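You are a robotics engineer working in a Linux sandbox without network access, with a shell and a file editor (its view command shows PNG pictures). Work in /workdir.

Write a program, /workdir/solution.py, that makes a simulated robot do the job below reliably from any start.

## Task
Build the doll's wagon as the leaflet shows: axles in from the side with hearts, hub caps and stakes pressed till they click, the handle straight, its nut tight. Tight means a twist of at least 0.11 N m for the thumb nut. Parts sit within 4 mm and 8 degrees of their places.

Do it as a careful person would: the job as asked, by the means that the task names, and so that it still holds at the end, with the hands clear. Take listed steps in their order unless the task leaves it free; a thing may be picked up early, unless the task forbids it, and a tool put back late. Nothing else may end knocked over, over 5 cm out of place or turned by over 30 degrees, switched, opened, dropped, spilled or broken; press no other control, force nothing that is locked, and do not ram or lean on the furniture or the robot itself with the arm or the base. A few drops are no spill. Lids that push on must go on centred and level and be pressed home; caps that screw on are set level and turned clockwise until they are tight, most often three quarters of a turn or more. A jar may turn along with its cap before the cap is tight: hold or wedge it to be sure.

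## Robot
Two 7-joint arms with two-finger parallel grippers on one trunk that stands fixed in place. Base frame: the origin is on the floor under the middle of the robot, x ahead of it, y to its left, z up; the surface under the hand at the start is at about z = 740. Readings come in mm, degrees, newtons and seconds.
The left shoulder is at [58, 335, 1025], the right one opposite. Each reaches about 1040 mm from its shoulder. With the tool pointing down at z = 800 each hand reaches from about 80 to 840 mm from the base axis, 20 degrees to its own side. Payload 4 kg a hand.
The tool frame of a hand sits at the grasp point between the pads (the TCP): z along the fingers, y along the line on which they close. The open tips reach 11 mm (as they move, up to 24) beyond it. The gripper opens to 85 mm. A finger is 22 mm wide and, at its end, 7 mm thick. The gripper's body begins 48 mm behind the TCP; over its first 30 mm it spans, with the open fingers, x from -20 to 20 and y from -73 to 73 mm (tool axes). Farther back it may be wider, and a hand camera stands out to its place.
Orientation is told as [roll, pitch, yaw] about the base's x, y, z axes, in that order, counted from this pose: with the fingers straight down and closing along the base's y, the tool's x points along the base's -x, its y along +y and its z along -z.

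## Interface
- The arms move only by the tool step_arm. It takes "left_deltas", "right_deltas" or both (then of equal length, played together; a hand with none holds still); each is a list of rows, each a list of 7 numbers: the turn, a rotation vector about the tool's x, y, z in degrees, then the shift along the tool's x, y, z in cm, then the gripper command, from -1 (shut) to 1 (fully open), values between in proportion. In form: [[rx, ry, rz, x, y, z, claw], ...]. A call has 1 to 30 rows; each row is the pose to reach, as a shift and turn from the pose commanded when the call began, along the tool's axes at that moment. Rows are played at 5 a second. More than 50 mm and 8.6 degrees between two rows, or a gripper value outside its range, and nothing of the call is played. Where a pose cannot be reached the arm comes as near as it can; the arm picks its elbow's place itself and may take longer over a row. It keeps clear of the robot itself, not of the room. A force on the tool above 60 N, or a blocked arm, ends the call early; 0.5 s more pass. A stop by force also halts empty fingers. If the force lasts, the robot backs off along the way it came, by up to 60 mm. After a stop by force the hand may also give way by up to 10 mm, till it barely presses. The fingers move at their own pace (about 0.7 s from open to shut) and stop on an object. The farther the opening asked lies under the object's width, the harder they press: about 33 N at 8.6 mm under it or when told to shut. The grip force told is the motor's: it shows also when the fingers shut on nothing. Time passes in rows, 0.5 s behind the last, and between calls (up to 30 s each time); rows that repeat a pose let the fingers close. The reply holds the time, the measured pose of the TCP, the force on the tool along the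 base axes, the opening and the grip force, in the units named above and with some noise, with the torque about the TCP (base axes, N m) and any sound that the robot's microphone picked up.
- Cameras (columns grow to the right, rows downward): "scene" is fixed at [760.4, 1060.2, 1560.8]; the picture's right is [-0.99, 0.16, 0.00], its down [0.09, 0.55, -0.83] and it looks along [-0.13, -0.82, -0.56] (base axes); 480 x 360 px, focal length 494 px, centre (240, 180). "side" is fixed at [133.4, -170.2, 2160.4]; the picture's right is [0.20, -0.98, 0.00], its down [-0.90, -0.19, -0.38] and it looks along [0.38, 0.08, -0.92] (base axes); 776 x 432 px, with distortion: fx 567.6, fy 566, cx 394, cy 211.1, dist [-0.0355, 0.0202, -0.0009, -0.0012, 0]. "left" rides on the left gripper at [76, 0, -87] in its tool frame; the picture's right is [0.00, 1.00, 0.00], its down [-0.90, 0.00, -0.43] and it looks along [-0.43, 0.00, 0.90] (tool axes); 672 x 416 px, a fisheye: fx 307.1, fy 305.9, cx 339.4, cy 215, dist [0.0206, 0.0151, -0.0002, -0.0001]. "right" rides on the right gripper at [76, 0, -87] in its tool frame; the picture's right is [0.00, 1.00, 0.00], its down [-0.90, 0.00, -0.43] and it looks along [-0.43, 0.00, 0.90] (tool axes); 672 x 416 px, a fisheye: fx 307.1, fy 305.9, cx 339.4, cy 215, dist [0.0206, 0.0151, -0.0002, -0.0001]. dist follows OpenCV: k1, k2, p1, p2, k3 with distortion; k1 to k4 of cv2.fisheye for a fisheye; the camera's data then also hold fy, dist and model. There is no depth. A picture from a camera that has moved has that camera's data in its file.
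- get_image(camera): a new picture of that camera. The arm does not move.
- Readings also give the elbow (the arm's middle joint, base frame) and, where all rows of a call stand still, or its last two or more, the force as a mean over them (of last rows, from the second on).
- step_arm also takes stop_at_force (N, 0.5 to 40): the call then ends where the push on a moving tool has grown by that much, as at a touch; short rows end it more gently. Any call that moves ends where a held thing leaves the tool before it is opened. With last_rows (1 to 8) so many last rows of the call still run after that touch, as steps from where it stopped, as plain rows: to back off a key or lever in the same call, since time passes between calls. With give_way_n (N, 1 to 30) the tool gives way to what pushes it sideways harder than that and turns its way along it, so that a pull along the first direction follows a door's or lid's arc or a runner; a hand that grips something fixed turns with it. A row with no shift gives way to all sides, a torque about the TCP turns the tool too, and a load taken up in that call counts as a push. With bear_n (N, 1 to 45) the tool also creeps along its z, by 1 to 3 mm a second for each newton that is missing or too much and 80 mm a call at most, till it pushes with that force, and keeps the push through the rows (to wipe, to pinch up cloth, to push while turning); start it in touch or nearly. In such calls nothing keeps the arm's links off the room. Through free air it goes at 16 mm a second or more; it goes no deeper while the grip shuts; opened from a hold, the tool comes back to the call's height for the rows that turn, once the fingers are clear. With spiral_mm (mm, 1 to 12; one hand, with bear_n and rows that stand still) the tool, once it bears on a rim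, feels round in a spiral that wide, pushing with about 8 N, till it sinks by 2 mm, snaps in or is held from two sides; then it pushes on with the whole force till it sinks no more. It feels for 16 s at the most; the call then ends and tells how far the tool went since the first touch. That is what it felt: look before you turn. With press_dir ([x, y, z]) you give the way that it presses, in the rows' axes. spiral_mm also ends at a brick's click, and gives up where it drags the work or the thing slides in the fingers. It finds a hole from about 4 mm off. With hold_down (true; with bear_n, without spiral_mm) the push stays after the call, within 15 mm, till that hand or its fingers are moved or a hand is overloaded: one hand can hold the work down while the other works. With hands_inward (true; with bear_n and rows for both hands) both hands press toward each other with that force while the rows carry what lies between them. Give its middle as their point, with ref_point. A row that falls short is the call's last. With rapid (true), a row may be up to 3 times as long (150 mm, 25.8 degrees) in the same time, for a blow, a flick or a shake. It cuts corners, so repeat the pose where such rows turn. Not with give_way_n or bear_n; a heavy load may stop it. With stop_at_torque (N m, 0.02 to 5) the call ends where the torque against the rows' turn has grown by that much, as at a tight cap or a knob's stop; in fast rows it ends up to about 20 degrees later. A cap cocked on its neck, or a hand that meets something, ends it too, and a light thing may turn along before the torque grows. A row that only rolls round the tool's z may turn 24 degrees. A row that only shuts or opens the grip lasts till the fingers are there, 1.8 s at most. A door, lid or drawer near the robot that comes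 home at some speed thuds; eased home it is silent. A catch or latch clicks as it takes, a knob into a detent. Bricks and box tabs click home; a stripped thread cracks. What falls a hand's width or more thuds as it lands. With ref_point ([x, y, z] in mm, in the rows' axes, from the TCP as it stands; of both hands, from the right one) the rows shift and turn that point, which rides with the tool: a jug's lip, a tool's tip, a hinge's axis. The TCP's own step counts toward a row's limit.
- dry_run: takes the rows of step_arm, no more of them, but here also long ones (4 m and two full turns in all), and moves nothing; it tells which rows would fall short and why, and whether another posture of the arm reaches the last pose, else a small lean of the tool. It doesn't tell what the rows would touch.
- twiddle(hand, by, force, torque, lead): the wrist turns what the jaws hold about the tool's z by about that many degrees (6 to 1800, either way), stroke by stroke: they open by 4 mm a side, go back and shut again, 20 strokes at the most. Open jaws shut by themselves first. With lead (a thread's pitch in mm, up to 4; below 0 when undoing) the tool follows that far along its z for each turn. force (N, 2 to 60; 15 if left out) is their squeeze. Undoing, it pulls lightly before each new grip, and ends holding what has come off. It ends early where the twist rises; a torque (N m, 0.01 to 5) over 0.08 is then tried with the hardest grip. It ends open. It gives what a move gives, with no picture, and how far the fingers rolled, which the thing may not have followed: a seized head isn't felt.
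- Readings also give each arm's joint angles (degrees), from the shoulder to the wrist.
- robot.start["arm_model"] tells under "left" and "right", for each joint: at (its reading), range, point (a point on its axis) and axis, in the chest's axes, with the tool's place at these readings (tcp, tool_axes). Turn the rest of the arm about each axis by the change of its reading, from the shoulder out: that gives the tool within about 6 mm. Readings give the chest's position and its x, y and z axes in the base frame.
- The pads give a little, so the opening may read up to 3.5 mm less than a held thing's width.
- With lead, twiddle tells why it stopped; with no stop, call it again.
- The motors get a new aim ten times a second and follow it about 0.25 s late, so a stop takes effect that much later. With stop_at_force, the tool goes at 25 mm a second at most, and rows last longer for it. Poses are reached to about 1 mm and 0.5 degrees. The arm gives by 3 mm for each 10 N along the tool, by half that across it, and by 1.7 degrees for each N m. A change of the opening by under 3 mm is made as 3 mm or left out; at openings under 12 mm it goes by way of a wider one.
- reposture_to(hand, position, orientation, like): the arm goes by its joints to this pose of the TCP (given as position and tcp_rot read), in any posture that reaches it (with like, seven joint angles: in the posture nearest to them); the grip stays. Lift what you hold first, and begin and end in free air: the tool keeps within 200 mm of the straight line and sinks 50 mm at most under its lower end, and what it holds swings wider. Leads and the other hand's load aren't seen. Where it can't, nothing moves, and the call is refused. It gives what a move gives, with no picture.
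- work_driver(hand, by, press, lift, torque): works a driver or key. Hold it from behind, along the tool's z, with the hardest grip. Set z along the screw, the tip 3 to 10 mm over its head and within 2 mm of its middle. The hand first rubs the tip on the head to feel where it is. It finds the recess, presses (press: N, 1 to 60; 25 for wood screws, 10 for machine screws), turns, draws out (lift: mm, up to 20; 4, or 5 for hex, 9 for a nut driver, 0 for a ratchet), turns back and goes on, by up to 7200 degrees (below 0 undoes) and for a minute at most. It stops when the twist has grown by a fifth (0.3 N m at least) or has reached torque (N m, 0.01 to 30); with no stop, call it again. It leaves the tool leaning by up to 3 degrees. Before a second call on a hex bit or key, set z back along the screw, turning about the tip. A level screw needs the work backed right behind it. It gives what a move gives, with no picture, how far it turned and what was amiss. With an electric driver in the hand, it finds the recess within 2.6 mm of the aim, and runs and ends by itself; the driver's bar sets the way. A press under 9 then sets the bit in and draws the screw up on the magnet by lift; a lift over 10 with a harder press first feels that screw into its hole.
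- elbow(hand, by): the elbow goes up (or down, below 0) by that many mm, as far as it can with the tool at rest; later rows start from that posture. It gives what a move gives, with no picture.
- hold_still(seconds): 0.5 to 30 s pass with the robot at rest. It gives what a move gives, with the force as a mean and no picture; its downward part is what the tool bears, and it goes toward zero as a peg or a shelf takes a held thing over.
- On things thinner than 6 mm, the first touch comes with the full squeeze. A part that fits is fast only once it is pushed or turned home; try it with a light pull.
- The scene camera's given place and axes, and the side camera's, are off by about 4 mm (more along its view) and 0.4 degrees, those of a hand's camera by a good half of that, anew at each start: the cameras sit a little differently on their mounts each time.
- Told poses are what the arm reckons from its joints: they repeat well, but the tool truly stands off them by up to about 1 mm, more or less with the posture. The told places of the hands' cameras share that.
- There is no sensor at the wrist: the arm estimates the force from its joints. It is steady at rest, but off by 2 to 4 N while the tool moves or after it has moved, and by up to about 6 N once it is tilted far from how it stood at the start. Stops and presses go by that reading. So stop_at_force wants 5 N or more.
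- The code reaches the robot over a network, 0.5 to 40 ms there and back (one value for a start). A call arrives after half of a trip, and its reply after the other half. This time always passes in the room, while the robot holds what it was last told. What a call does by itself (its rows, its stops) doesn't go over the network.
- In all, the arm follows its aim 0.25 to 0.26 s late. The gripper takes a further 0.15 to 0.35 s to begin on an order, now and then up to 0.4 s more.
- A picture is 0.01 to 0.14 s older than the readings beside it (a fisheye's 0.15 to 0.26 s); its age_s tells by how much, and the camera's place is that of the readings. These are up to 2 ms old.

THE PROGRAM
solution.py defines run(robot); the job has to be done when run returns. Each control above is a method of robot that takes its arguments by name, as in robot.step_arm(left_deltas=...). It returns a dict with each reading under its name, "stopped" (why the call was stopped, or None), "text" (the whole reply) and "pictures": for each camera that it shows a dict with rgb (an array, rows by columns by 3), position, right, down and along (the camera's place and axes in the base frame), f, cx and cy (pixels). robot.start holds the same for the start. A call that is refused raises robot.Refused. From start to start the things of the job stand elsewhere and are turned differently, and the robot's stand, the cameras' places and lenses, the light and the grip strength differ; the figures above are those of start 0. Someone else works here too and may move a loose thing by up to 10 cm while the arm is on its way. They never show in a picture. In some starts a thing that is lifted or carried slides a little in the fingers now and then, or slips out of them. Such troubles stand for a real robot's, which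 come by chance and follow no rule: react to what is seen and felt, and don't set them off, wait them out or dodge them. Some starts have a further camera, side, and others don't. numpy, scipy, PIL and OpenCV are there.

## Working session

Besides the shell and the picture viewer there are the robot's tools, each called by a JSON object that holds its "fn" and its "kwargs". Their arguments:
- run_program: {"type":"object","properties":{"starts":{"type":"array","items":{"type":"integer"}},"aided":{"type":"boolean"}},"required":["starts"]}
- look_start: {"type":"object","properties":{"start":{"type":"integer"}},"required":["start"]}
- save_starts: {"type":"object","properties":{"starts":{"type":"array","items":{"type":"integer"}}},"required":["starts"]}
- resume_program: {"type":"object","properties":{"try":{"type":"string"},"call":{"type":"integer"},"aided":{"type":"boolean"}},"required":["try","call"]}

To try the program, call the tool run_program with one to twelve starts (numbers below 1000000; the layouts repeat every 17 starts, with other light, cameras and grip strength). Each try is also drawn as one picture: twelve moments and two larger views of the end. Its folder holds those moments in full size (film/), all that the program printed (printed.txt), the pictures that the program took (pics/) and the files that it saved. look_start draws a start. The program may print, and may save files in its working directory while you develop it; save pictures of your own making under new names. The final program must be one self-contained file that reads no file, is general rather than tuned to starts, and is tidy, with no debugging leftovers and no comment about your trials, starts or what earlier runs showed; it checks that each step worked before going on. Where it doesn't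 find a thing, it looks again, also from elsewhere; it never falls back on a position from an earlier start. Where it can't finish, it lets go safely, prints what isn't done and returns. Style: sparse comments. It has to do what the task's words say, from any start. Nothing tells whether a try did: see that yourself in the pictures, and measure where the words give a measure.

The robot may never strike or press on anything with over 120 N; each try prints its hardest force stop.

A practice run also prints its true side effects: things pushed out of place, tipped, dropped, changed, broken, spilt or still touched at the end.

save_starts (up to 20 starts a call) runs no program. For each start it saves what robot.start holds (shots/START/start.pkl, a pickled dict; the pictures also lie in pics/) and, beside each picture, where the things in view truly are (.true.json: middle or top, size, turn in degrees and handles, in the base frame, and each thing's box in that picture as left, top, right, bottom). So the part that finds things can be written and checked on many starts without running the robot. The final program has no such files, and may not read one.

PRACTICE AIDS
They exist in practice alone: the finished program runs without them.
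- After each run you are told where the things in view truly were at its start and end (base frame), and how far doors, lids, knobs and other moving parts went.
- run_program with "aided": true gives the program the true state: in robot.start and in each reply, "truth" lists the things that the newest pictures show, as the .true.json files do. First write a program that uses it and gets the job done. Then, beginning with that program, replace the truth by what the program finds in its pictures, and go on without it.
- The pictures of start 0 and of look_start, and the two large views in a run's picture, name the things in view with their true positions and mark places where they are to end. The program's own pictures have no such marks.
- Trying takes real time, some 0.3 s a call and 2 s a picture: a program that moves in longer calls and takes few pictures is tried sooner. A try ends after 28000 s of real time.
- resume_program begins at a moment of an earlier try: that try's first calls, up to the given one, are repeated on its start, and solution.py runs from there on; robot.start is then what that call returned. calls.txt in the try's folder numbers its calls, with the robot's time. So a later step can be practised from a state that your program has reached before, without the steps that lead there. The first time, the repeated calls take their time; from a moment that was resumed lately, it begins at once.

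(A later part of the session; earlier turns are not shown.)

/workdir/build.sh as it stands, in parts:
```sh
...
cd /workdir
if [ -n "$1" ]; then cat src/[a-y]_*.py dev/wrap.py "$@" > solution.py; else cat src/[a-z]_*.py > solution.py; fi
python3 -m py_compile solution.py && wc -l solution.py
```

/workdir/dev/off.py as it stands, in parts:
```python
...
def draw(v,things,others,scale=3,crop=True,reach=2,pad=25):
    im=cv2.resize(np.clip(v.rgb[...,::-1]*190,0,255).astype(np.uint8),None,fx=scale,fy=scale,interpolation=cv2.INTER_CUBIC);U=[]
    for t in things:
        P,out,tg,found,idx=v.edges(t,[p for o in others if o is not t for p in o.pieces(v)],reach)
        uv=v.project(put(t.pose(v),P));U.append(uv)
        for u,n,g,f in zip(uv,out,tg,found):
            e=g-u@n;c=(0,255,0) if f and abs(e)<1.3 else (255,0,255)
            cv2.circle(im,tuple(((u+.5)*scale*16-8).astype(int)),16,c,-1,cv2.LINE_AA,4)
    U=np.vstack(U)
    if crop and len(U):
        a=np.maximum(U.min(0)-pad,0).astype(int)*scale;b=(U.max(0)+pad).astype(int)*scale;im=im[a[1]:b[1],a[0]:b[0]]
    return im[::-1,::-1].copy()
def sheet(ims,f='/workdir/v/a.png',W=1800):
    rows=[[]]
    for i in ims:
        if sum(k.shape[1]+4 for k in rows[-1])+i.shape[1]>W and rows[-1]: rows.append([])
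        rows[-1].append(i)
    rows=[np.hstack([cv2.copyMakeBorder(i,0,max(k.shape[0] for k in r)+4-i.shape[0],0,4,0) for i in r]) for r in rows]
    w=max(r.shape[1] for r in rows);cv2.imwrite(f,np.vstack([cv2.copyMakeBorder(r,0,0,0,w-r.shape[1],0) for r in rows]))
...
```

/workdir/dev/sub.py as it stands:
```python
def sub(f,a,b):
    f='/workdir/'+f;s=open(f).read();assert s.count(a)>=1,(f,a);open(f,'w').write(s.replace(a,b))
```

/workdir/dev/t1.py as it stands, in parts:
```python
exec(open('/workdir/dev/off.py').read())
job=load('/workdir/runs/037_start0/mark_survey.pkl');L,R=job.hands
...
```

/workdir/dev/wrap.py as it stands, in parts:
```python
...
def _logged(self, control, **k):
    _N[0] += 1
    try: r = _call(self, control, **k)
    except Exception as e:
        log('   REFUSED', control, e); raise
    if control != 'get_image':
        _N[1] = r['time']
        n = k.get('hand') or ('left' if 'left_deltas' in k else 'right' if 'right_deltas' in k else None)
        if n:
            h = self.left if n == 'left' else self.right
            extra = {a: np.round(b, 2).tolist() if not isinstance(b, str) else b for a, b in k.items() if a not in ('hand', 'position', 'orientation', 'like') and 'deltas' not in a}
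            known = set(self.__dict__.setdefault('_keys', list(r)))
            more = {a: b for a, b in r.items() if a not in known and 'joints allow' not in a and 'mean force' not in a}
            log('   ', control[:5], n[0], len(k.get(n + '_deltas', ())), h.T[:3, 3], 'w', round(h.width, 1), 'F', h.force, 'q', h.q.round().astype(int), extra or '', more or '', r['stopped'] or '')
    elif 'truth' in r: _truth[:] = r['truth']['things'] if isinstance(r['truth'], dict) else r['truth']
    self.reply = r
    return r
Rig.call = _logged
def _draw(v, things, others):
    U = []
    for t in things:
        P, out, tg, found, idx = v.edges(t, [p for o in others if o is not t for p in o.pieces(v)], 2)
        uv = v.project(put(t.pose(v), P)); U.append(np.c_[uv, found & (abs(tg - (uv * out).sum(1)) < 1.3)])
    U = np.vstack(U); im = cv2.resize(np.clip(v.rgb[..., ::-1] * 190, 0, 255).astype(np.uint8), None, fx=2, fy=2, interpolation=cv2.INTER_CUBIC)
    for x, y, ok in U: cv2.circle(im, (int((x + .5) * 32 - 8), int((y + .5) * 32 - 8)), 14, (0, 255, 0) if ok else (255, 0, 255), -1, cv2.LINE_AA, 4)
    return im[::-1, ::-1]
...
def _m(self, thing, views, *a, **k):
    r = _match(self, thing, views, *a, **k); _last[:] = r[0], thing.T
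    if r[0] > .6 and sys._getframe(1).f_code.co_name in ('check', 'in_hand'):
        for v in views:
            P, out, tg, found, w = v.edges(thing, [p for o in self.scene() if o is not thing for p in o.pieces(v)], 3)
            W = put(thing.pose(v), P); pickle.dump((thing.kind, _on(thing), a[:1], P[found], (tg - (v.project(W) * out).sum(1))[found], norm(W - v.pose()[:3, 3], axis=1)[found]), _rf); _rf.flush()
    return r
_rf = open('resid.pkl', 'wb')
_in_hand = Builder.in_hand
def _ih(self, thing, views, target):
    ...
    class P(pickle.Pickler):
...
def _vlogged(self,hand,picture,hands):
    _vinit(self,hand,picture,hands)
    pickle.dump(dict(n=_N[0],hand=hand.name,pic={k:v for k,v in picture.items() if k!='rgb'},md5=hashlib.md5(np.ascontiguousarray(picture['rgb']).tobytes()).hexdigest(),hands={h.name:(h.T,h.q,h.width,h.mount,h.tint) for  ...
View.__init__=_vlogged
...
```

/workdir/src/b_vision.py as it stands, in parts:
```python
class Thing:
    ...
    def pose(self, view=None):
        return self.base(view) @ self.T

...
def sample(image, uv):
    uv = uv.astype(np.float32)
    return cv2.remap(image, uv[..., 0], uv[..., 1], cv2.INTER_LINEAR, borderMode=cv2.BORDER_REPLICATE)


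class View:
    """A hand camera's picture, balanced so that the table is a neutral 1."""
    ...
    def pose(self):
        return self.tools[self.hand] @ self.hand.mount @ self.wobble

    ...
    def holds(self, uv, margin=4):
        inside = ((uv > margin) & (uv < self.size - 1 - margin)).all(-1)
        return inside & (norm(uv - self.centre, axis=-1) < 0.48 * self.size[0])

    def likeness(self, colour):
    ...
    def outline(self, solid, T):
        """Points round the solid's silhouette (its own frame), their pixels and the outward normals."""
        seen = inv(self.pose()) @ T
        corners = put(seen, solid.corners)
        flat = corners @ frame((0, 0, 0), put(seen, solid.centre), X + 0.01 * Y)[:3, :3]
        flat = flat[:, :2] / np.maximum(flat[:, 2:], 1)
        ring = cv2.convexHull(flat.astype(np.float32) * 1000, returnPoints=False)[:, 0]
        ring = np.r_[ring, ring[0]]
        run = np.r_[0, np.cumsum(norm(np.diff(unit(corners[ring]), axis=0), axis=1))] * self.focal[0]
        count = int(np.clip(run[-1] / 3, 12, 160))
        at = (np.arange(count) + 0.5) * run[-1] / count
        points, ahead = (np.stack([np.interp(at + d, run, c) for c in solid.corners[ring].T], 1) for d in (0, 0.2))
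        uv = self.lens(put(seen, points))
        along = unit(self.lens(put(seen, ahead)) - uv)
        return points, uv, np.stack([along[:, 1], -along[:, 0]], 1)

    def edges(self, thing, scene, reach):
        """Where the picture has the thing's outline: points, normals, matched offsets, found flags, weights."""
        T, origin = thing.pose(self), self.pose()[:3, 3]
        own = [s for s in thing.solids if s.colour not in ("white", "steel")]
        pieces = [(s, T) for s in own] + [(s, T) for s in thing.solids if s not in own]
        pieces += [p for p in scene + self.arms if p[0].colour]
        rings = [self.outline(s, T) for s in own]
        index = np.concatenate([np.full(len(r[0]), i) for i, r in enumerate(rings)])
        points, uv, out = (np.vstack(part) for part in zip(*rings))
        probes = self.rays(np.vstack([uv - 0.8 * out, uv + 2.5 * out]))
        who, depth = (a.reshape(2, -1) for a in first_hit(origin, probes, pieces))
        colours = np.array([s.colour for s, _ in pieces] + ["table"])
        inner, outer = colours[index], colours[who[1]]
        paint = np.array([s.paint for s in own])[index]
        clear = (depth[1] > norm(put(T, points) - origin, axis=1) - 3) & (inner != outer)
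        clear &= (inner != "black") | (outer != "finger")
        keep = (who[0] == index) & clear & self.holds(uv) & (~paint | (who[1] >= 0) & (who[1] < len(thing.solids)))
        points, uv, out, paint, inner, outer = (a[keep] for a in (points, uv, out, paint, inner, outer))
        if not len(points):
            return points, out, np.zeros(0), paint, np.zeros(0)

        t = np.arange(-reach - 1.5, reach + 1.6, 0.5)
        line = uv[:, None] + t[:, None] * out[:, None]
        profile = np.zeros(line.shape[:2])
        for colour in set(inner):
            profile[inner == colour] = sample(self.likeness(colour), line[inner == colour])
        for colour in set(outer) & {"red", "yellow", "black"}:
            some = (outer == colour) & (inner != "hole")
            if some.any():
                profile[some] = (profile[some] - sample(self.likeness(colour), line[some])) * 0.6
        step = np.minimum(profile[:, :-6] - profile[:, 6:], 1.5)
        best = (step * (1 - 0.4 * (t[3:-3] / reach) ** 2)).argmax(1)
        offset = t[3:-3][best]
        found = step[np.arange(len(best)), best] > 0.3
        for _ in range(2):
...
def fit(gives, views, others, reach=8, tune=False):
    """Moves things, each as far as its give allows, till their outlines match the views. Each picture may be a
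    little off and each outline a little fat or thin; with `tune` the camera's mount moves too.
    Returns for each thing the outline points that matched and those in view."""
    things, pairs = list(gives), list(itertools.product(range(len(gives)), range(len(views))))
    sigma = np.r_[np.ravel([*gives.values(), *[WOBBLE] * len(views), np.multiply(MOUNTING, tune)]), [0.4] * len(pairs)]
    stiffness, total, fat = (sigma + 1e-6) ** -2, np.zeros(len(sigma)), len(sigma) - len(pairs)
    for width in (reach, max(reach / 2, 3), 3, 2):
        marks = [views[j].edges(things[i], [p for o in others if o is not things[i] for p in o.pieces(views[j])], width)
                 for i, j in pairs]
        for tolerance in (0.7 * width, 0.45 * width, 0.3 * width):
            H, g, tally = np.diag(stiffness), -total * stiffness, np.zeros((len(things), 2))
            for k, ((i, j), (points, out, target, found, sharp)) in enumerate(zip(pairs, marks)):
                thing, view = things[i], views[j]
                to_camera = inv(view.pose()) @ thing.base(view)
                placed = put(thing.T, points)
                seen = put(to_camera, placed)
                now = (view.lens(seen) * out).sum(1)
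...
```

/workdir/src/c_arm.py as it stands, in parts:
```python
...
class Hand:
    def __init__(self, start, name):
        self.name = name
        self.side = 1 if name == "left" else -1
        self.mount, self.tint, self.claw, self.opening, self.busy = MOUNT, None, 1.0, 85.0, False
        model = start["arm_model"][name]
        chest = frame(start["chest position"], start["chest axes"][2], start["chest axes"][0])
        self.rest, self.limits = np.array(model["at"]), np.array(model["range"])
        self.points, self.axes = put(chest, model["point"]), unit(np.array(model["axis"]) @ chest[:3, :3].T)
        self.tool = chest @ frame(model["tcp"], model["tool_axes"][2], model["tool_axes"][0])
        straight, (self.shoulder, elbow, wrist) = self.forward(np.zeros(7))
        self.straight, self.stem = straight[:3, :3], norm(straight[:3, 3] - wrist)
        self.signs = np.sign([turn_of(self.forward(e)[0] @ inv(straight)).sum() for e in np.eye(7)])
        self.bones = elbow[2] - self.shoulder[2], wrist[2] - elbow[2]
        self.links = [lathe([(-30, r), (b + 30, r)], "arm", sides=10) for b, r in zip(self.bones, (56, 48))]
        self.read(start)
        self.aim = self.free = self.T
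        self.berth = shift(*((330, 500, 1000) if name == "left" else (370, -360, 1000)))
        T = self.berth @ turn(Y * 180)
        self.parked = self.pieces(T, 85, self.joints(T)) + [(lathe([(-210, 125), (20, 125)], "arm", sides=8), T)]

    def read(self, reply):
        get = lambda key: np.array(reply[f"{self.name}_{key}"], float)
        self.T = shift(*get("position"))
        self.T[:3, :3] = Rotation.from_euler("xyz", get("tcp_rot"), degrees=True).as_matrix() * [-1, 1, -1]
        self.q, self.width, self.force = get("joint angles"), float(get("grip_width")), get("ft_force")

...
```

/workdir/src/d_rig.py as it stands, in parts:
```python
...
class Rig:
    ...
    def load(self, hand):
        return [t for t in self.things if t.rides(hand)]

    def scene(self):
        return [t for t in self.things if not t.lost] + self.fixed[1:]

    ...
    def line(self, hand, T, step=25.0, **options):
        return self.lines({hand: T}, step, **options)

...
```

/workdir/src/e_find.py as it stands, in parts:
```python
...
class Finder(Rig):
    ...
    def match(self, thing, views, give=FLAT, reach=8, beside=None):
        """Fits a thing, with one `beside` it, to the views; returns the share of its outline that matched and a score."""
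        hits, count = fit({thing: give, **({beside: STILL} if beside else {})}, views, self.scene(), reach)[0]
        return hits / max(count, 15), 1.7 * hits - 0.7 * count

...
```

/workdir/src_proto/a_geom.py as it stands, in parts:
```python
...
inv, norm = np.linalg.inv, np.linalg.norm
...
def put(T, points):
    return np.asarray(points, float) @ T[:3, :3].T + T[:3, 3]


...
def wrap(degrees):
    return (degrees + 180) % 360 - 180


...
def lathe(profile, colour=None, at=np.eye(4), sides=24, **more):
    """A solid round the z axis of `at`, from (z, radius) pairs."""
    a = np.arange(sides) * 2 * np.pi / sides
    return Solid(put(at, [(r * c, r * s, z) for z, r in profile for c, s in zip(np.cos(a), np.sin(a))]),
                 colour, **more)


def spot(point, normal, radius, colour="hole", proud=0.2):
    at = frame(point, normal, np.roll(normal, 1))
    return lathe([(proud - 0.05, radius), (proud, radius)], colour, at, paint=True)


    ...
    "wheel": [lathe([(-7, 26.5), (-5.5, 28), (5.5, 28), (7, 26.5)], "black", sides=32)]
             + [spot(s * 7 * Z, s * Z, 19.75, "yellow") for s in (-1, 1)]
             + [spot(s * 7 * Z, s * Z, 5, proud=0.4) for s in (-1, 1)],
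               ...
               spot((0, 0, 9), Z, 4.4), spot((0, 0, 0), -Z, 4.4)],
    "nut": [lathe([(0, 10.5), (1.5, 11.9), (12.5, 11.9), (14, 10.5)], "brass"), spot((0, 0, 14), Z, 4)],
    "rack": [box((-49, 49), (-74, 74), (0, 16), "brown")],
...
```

View /workdir/v/a.png

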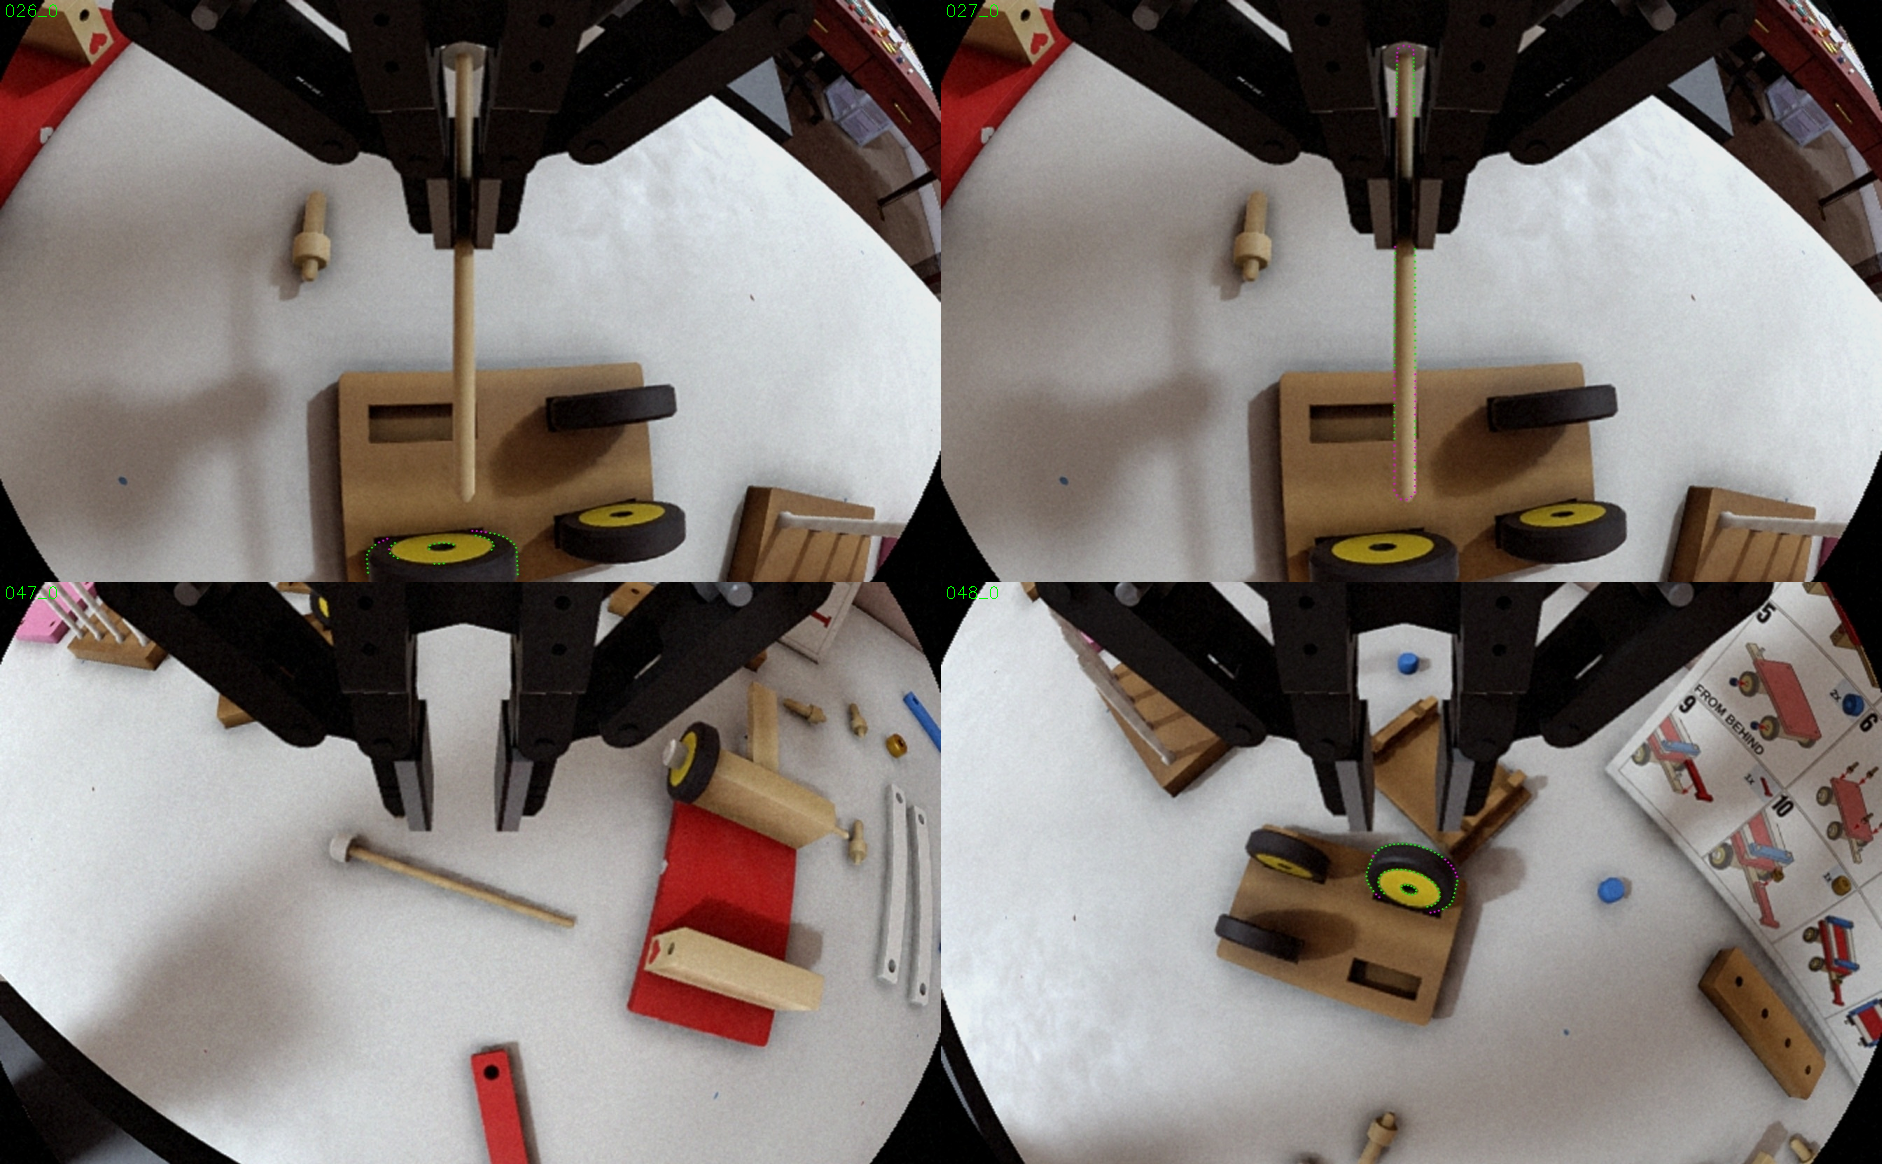

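```bash
cd /workdir; cat > /tmp/a.py <<'E'
import pickle,glob,numpy as np,collections
R=collections.defaultdict(list)
for f in glob.glob('/workdir/runs/042*/resid.pkl'):
    fh=open(f,'rb')
    while True:
        try: kind,on,a,P,e,d=pickle.load(fh)
        except Exception: break
        r=np.hypot(P[:,0],P[:,1])
        for p,rr,ee,dd in zip(P,r,e,d):
            if abs(ee)>2: continue
            if kind=='wheel': key=kind,round(rr/3)*3
            elif kind in('cap','nut','stake','axle'): key=kind,round(rr)
            else: continue
            R[key].append((ee,dd))
for k in sorted(R):
    a=np.array(R[k])
    if len(a)>60:
        n=a[:,1]<190
        print(k,len(a),'px',np.median(a[:,0]).round(2),'near',np.median(a[n,0]).round(2) if n.any() else '', 'far',np.median(a[~n,0]).round(2) if (~n).any() else '','mm',np.median(a[:,0]*a[:,1]/307).round(2))
E
python3 /tmp/a.py; grep -h in_hand runs/042*/log.txt | awk '{print $5,$6}' | sort | uniq -c
```

```text
('axle', 1) 75 px -0.08 near -0.08 far -0.11 mm -0.04
('axle', 2) 77 px -0.36 near -0.32 far -0.4 mm -0.2
('axle', 3) 3991 px -0.18 near -0.14 far -0.25 mm -0.1
('cap', 9) 879 px -0.01 near 0.06 far -0.09 mm -0.0
('nut', 4) 71 px 1.24 near 1.24 far  mm 0.64
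('nut', 12) 252 px 0.6 near 0.83 far 0.3 mm 0.34
('stake', 2) 186 px -0.02 near 0.06 far -0.16 mm -0.01
('stake', 3) 445 px 0.03 near 0.02 far 0.06 mm 0.02
('stake', 4) 304 px -0.15 near -0.2 far -0.08 mm -0.09
('stake', 5) 1671 px -0.16 near -0.16 far -0.16 mm -0.1
('stake', 8) 2193 px -0.18 near -0.22 far -0.16 mm -0.11
('wheel', 6) 419 px 0.16 near 0.16 far 0.1 mm 0.08
('wheel', 21) 1638 px -0.42 near -0.47 far -0.06 mm -0.19
('wheel', 27) 2865 px -0.38 near -0.41 far -0.27 mm -0.2
      7 axle 1
     14 axle 2
      8 cap 2
      3 handle 1
      7 long rail
      1 nut 2
      6 short rail
      3 stake 1
     13 stake 2
      8 wheel 1
```

```bash
cd /workdir; cat > /tmp/e.py <<'E'
exec(open('dev/sub.py').read())
sub('src/a_geom.py','lathe([(0, 10.5), (1.5, 11.9), (12.5, 11.9), (14, 10.5)], "brass"), spot((0, 0, 14), Z, 4)]','lathe([(0, 10.7), (1.5, 12.1), (12.5, 12.1), (14, 10.7)], "brass"), spot((0, 0, 14), Z, 4.6)]')
sub('src/a_geom.py','19.75, "yellow"','19.6, "yellow"')
sub('src/b_vision.py','''        """Points round the solid's silhouette (its own frame), their pixels and the outward normals."""''','''        """Points round the solid's silhouette, their pixels and the outward normals."""''')
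sub('src/b_vision.py','''        return points, uv, np.stack([along[:, 1], -along[:, 0]], 1)

    def edges(self, thing, scene, reach):
        """Where the picture has the thing's outline: points, normals, matched offsets, found flags, weights."""
        T, origin = thing.pose(self), self.pose()[:3, 3]
        own = [s for s in thing.solids if s.colour not in ("white", "steel")]
        pieces = [(s, T) for s in own] + [(s, T) for s in thing.solids if s not in own]
        pieces += [p for p in scene + self.arms if p[0].colour]
        rings = [self.outline(s, T) for s in own]
''','''        return put(T, points), uv, np.stack([along[:, 1], -along[:, 0]], 1)

    def edges(self, thing, others, reach):
        """Where the picture has the outline of a thing, with the stakes and rails on it: points (its own frame),
        normals, matched offsets, found flags and weights."""
        origin = self.pose()[:3, 3]
        group = [thing] + [t for t in others if t.on is thing and t.kind in ("stake", "long rail", "short rail")]
        own = [p for t in group for p in t.pieces(self)]
        pieces = own + [p for p in sum((t.pieces(self) for t in others if t not in group), self.arms) if p[0].colour]
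        rings = [self.outline(*p) for p in own]
''')
sub('src/b_vision.py','''        paint = np.array([s.paint for s in own])[index]
        clear = (depth[1] > norm(put(T, points) - origin, axis=1) - 3) & (inner != outer)
        clear &= (inner != "black") | (outer != "finger")
        keep = (who[0] == index) & clear & self.holds(uv) & (~paint | (who[1] >= 0) & (who[1] < len(thing.solids)))
        points, uv, out, paint, inner, outer = (a[keep] for a in (points, uv, out, paint, inner, outer))
        if not len(points):
''','''        paint, bold = np.array([s.paint for s, _ in own])[index], np.isin(outer, ("red", "blue", "yellow", "black"))
        keep = (who[0] == index) & (depth[1] > norm(points - origin, axis=1) - 3) & self.holds(uv)
        keep &= (inner != outer) & (inner != "steel") & ((inner != "white") | bold)
        keep &= ((inner != "black") | (outer != "finger")) & (~paint | (who[1] >= 0) & (who[1] < len(own)))
        points, uv, out, paint, bold, inner, outer = (a[keep] for a in (points, uv, out, paint, bold, inner, outer))
        points = put(inv(thing.pose(self)), points)
        if not len(points):
''')
sub('src/b_vision.py','''        for colour in set(inner):
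            profile[inner == colour] = sample(self.likeness(colour), line[inner == colour])
        for colour in set(outer) & {"red", "yellow", "black"}:''','''        for colour in set(inner) - {"white"}:
            profile[inner == colour] = sample(self.likeness(colour), line[inner == colour])
        for colour in set(outer[bold]):''')
sub('src/b_vision.py','''        marks = [views[j].edges(things[i], [p for o in others if o is not things[i] for p in o.pieces(views[j])], width)
                 for i, j in pairs]''','''        marks = [views[j].edges(things[i], others, width) for i, j in pairs]''')
sub('dev/wrap.py','v.edges(t, [p for o in others if o is not t for p in o.pieces(v)], 2)','v.edges(t, others, 2)')
sub('dev/off.py','v.edges(t,[p for o in others if o is not t for p in o.pieces(v)],reach)','v.edges(t,others,reach)')
s=open('dev/wrap.py').read()
a=s.index("    if r[0] > .6 and sys._getframe");b=s.index("    return r\n_rf")
s=s[:a]+s[b:].replace("_rf = open('resid.pkl', 'wb')\n","")
open('dev/wrap.py','w').write(s)
sub('src/c_arm.py','zip(self.bones, (56, 48))','zip(self.bones, (85, 50))')
E
python3 /tmp/e.py
cat >> dev/off.py <<'E'
def run_views(run,job,lo=0,hi=1e9):
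    d=glob.glob(f'/workdir/runs/{run}*')[0];f=open(d+'/views.pkl','rb');V=[]
    import hashlib
    pics={}
    for p in glob.glob(d+'/pics/*_left.png')+glob.glob(d+'/pics/*_right.png'):
        n=int(os.path.basename(p).split('_')[0])
        if lo-3<=n<=hi+3: im=np.ascontiguousarray(cv2.imread(p)[...,::-1]);pics[hashlib.md5(im.tobytes()).hexdigest()]=im
    while True:
        try: r=pickle.load(f)
        except EOFError: break
        if lo<=r['n']<=hi and r['md5'] in pics:
            for h in job.hands: h.T,h.q,h.width,h.mount,h.tint=r['hands'][h.name]
            v=View(getattr(job,r['hand']),dict(r['pic'],rgb=pics[r['md5']]),job.hands);v.n=r['n'];V.append(v)
    return V
E
./lg 042_start3 'STEP|TROUBLE|fit#' 150 | tail -22; ./lg 042_start13 'STEP|TROUBLE|fit#' 150 | tail -14
```

```text
[871 1774s] fit#115 still_there body on - q=0.82 ok moved [-0.2 0.3 0. ] [-0. -0. -0.3] true-[1 1 0] yaw0.1 tilt0
[871 1774s] fit#116 in_hand short rail 1 q=0.85 origin [-0.1 0. 0.1] [-0. 0. -0.4] target [-0.1 0.2 -0. ] was true-[0 0 0] yaw0.9 now true-[0 0 0] yaw
[877 1784s] fit#117 sits short rail on body q=0.96 ok moved [ 0.9 -0.5 -0.7] [1. 0.6 0.1] true-[1 0 1] yaw-0.0 tilt0
[877 1784s] STEP handle
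[881 1791s] fit#118 see_body body on - q=0.89 ok moved [-0.1 -1.4 0. ] [ 0. -0. 0.2] true-[1 2 0] yaw-0.1 tilt0
[886 1802s] fit#119 reach handle on - q=0.92 ok moved [ 0.1 -0.5 -0. ] [ 0. -0. -0.] true-[0 1 0] yaw-0.3 tilt0
[896 1819s] fit#120 still_there body on - q=0.61 ok moved [ 0. 0.5 -0. ] [-0. 0. 0.] true-[1 2 0] yaw-0.1 tilt0
[896 1819s] fit#121 in_hand handle 1 q=0.95 origin [0.2 0.1 0.4] [ 0. -0.3 0.1] target [-0. 0.2 -0. ] was true-[1 0 0] yaw-0.0 now true-[0 0 0] yaw0.1
[909 1848s] STEP thumb nut
[915 1861s] fit#122 see_body body on - q=0.00 FAIL moved [0. 0. 0.] [0. 0. 0.] true-[1 0 0] yaw-0.2 tilt0
[915 1861s] fit#123 recognise body FAIL moved [0. 0. 0.] at [ 508.7 -101.5 781.8] true-[1 0 0] yaw-0.2 tilt0
[915 1861s] TROUBLE the wagon is not where it was ['full:2065', 'build:1889', 'fit_nut:1805', 'see_handle:1786', 'see_body:1456']
[925 1888s] fit#124 recognise body ok moved [ 0.6 1.8 -0. ] at [509.3 -99.7 781.8] true-[ 1 -1 0] yaw0.8 tilt0
[925 1888s] STEP thumb nut
[930 1903s] fit#125 see_body body on - q=0.00 FAIL moved [0. 0. 0.] [ 0. -0. 0.] true-[ 1 -1 0] yaw0.8 tilt0
[930 1903s] fit#126 recognise body FAIL moved [0. 0. 0.] at [509.3 -99.7 781.8] true-[ 1 -1 0] yaw0.8 tilt0
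[930 1903s] TROUBLE the wagon is not where it was ['full:2065', 'build:1889', 'fit_nut:1805', 'see_handle:1786', 'see_body:1456']
[939 1924s] fit#127 recognise body ok moved [ 0.1 -0.1 0. ] at [509.4 -99.9 781.8] true-[ 1 -1 0] yaw0.8 tilt0
[939 1924s] STEP thumb nut
[944 1940s] fit#128 see_body body on - q=0.00 FAIL moved [0. 0. 0.] [0. 0. 0.] true-[ 1 -1 0] yaw0.8 tilt0
[944 1940s] fit#129 recognise body FAIL moved [0. 0. 0.] at [509.4 -99.9 781.8] true-[ 1 -1 0] yaw0.8 tilt0
[944 1940s] TROUBLE the wagon is not where it was ['full:2065', 'build:1889', 'fit_nut:1805', 'see_handle:1786', 'see_body:1456']
[810 1624s] fit#106 set_down long rail on - q=1.00 ok moved [ 0.4 0.4 -0. ] [ 0. -0. -0.4] true-[ 1 -1 0] yaw0.4 tilt0
[819 1640s] fit#107 recognise body ok moved [0.1 0.4 0. ] at [ 506.7 -124.8 781.8] true-[0 0 0] yaw-0.2 tilt0
[819 1640s] STEP left rail
[822 1646s] fit#108 see_body body on - q=0.95 ok moved [-0.2 -0.4 0. ] [ 0. -0. -0.1] true-[1 0 0] yaw-0.1 tilt0
[828 1657s] fit#109 reach long rail on - q=1.00 ok moved [ 0.3 -0. -0. ] [-0. -0. -0.] true-[ 0 -1 0] yaw0.5 tilt0
[838 1674s] fit#110 still_there body on - q=0.27 FAIL moved [-0. -0. 0.] [-0. 0. 0.] true-[1 0 0] yaw-0.1 tilt0
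[838 1674s] TROUBLE the wagon is not where it was ['build:1889', 'fit_rail:1756', 'g:2031', 'present:1488', 'still_there:1483']
[847 1689s] fit#111 set_down long rail on - q=0.86 ok moved [-0.1 0.1 -0. ] [0. 0. 0.2] true-[0 0 0] yaw-0.2 tilt0
[855 1702s] fit#112 recognise body ok moved [ 0.4 0.3 -0. ] at [ 506.9 -124.9 781.8] true-[0 0 0] yaw-0.1 tilt0
[855 1702s] STEP left rail
[858 1708s] fit#113 see_body body on - q=0.95 ok moved [-0.3 -0.1 0. ] [ 0. -0. -0.] true-[0 0 0] yaw-0.1 tilt0
[862 1713s] fit#114 reach long rail on - q=0.86 ok moved [ 0.1 -0.2 -0. ] [0. 0. 0.] true-[0 0 0] yaw-0.2 tilt0
[873 1735s] fit#115 still_there body on - q=0.33 FAIL moved [-0. -0. 0.] [ 0. -0. -0.] true-[0 0 0] yaw-0.1 tilt0
[873 1735s] TROUBLE the wagon is not where it was ['build:1889', 'fit_rail:1756', 'g:2031', 'present:1488', 'still_there:1483']
```

```bash
cd /workdir; cat > /tmp/a.py <<'E'
exec(open('/workdir/dev/off.py').read())
ims=[]
for run,m,lo,hi in (('042_start3','909',912,926),('042_start13','819',836,839)):
    job=load(f'/workdir/runs/{run}/mark_{m}.pkl',Builder)
    for v in run_views(run,job,lo,hi):
        T=job.body.T;t=time.time();r=job.match(job.body,[v]);print(run,v.n,v.hand.name,r,(job.body.T-T)[:3,3],round(time.time()-t,2));ims.append(draw(v,[job.body],job.scene(),2));job.body.T=T
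sheet(ims)
E
python3 /tmp/a.py
```

```text
Traceback (most recent call last):
  File "/tmp/a.py", line 7, in <module>
    sheet(ims)
    ~~~~~^^^^^
  File "<string>", line 38, in sheet
ValueError: need at least one array to concatenate
```

View /workdir/v/a.png

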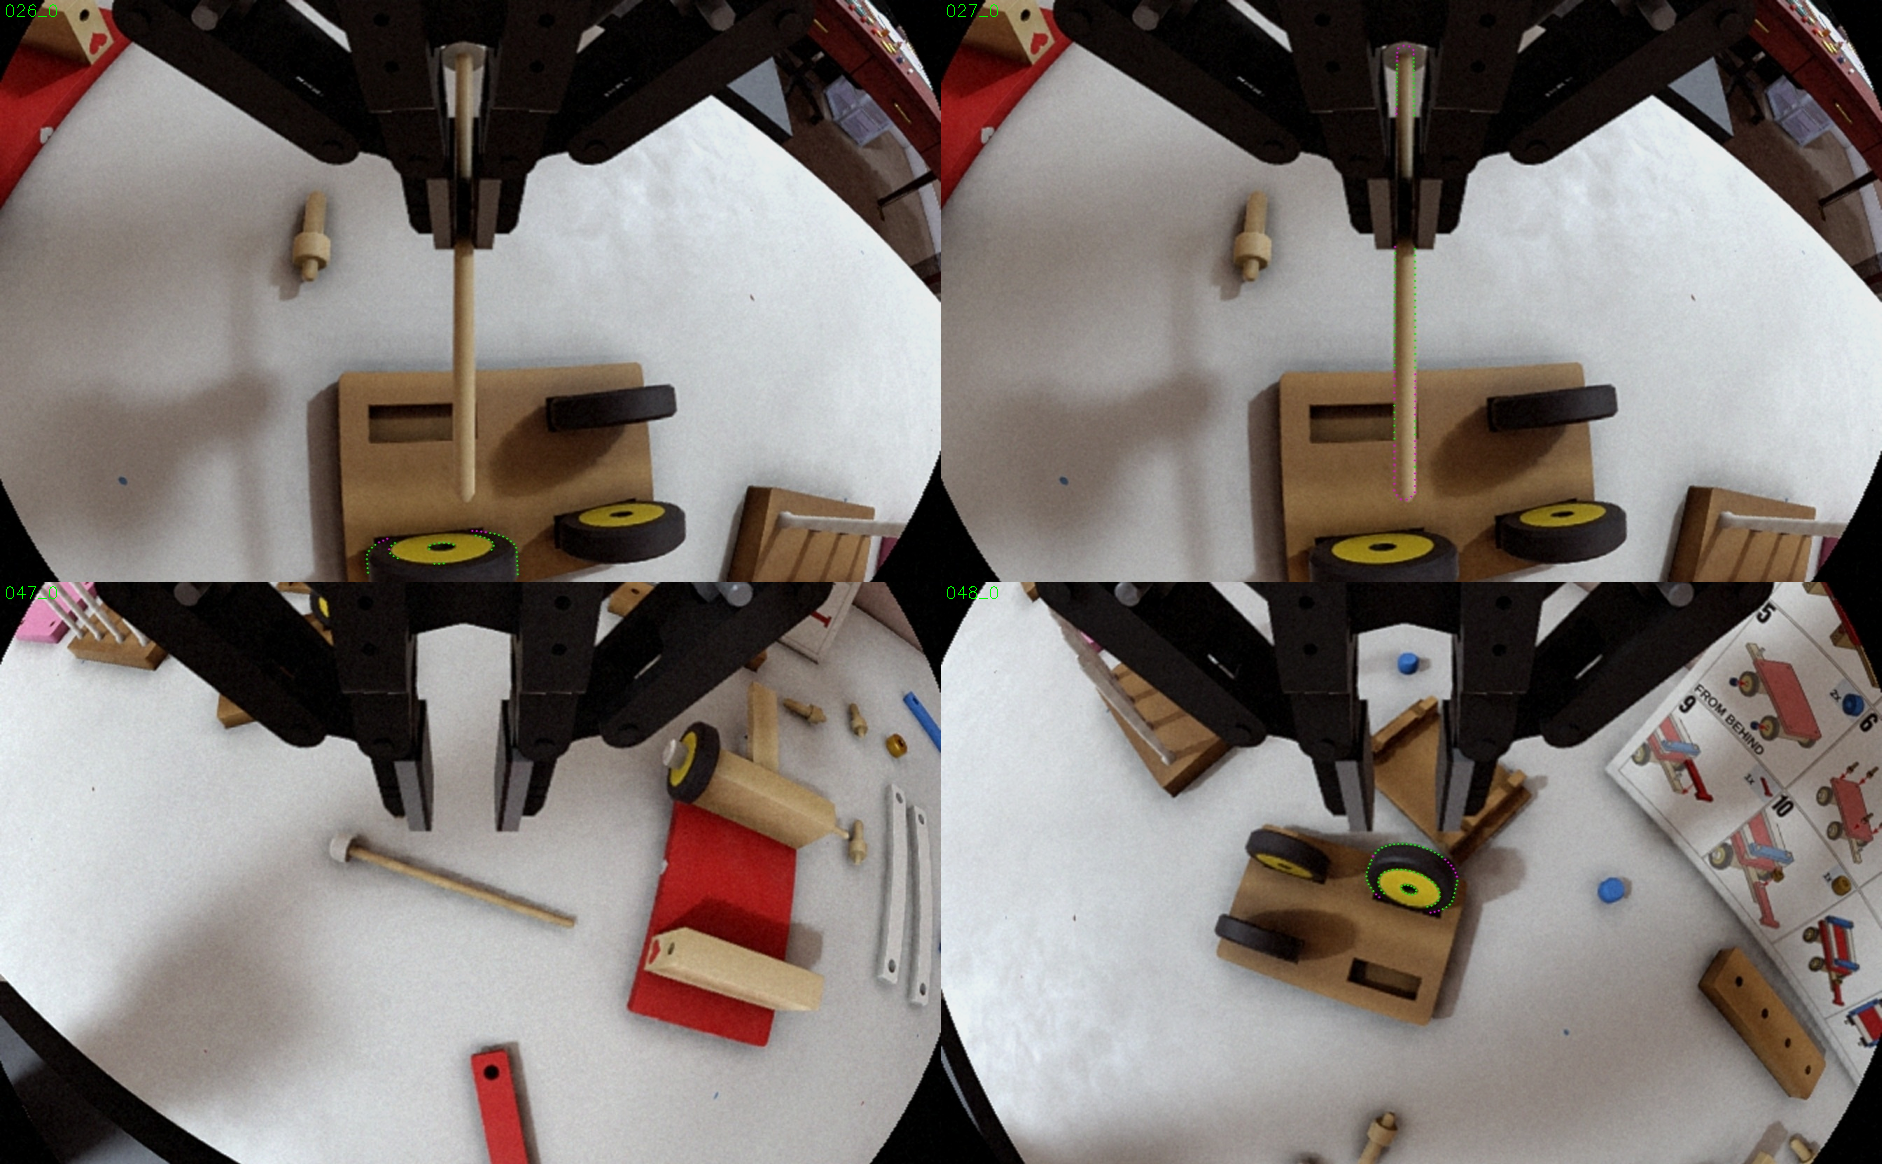

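```bash
cd /workdir; ls runs/042_start3/pics | grep png | sort -n | tail -12 | tr '\n' ' '; ls runs/042_start3/pics | wc -l; du -sh runs; df -h . | tail -1
```

```text
934_right.png 940_right.png 944_right.png 950_left.png 960_left.png 979_left.png 986_right.png 989_right.png 995_left.png 1000_right.png 1004_right.png 1009_left.png 252
1.7G	runs
/dev/vda        252G  3.2G   78G   4% /
```

```bash
cd /workdir; python3 - <<'E'
exec(open('dev/sub.py').read())
sub('dev/wrap.py',"md5=hashlib.md5(np.ascontiguousarray(picture['rgb']).tobytes()).hexdigest()","jpg=cv2.imencode('.jpg',np.asarray(picture['rgb']),[cv2.IMWRITE_JPEG_QUALITY,96,cv2.IMWRITE_JPEG_SAMPLING_FACTOR,cv2.IMWRITE_JPEG_SAMPLING_FACTOR_444])[1]")
sub('dev/off.py',"if lo<=r['n']<=hi and r['md5'] in pics:","if lo<=r['n']<=hi and ('jpg' in r or r['md5'] in pics):")
sub('dev/off.py',"rgb=pics[r['md5']])","rgb=cv2.imdecode(r['jpg'],1) if 'jpg' in r else pics[r['md5']])")
E
cat > /tmp/a.py <<'E'
exec(open('/workdir/dev/off.py').read())
ims=[]
for run,m,lo,hi in (('042_start3','909',912,945),('042_start13','819',836,880)):
    job=load(f'/workdir/runs/{run}/mark_{m}.pkl',Builder)
    for v in run_views(run,job,lo,hi):
        T=job.body.T;t=time.time();r=job.match(job.body,[v]);print(run,v.n,v.hand.name,r,(job.body.T-T)[:3,3],round(time.time()-t,2));ims.append(draw(v,[job.body],job.scene(),2));job.body.T=T
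sheet(ims)
E
python3 /tmp/a.py
```

```text
Traceback (most recent call last):
  File "/tmp/a.py", line 7, in <module>
    sheet(ims)
    ~~~~~^^^^^
  File "<string>", line 38, in sheet
ValueError: need at least one array to concatenate
```

```bash
cd /workdir; python3 - <<'E'
import pickle,cv2,hashlib,numpy as np,json
f=open('runs/042_start3/views.pkl','rb');L=[]
while True:
    try: L.append(pickle.load(f))
    except EOFError: break
print([(r['n'],r['hand'][0],np.round(r['pic']['position']).tolist()) for r in L[-5:]])
for n in ('934_right','944_right','950_left'):
    im=cv2.imread(f'runs/042_start3/pics/{n}.png');j=json.load(open(f'runs/042_start3/pics/{n}.json'));print(im.shape,j['position'],[r['n'] for r in L if np.allclose(r['pic']['position'],j['position'],atol=.2)])
E
```

```text
[(925, 'r', [539.0, -53.0, 1005.0]), (930, 'l', [508.0, -194.0, 1034.0]), (935, 'r', [462.0, -69.0, 1005.0]), (939, 'r', [540.0, -51.0, 1005.0]), (944, 'l', [507.0, -195.0, 1033.0])]
(416, 672, 3) [592.6, -63.1, 982.3] [871]
(416, 672, 3) [508.6, -4.0, 1033.6] [881]
(416, 672, 3) [477.6, 82.3, 896.5] [886]
```

```bash
cd /workdir; sed -i 's/if lo-3<=n<=hi+3: im=/if lo-3<=n<=hi*1.2: im=/' dev/off.py; python3 /tmp/a.py
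```

```text
042_start3 915 left (np.float64(0.8239277652370203), np.float64(310.40000000000003)) [-0.9   0.72 -0.  ] 0.17
042_start3 922 right (np.float64(0.7320819112627986), np.float64(319.09999999999997)) [1.33 0.79 0.  ] 0.19
042_start3 925 right (np.float64(0.8163771712158809), np.float64(277.2)) [ 0.11  1.19 -0.  ] 0.2
042_start3 930 left (np.float64(0.8422273781902552), np.float64(315.40000000000003)) [-0.95  0.59 -0.  ] 0.18
042_start3 935 right (np.float64(0.7618243243243243), np.float64(352.29999999999995)) [1.54 0.98 0.  ] 0.18
042_start3 939 right (np.float64(0.7677725118483413), np.float64(255.39999999999998)) [ 0.16  0.97 -0.  ] 0.17
042_start3 944 left (np.float64(0.8433179723502304), np.float64(318.4)) [-0.81  0.69 -0.  ] 0.19
042_start13 838 right (np.float64(0.5318352059925093), np.float64(54.50000000000003)) [ 0.36 -0.17  0.  ] 0.14
042_start13 847 right (np.float64(0.7458563535911602), np.float64(102.80000000000001)) [-3.42  0.07  0.  ] 0.12
042_start13 852 right (np.float64(0.9495268138801262), np.float64(289.8)) [-0.13  0.17  0.  ] 0.13
042_start13 855 right (np.float64(0.9079754601226994), np.float64(275.0)) [ 0.27 -0.24  0.  ] 0.14
042_start13 858 right (np.float64(0.8905775075987842), np.float64(267.79999999999995)) [-0.18  0.02  0.  ] 0.14
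042_start13 862 right (np.float64(0.7526881720430108), np.float64(107.80000000000001)) [-3.34 -0.21  0.  ] 0.12
042_start13 873 right (np.float64(0.5037593984962406), np.float64(41.599999999999994)) [-0.48 -0.39 -0.  ] 0.14
```

View /workdir/v/a.png

```text
read_image /workdir/v/a.png failed: ret.returncode=1, ret.stderr=b'convert: the picture is 1606x4536 pixels; each side may be at most 4096\n'
```

```bash
cd /workdir; sed -i 's/;ims.append(draw(v,\[job.body\],job.scene(),2))/;ims+=[draw(v,[job.body],job.scene(),2)][:v.n in (915,922,838,847)]/; s/print(run,v.n.*round(time.time()-t,2));//' /tmp/a.py; python3 /tmp/a.py && python3 -c "
import cv2;im=cv2.imread('/workdir/v/a.png');print(im.shape)"
```

```text
(1334, 1374, 3)
```

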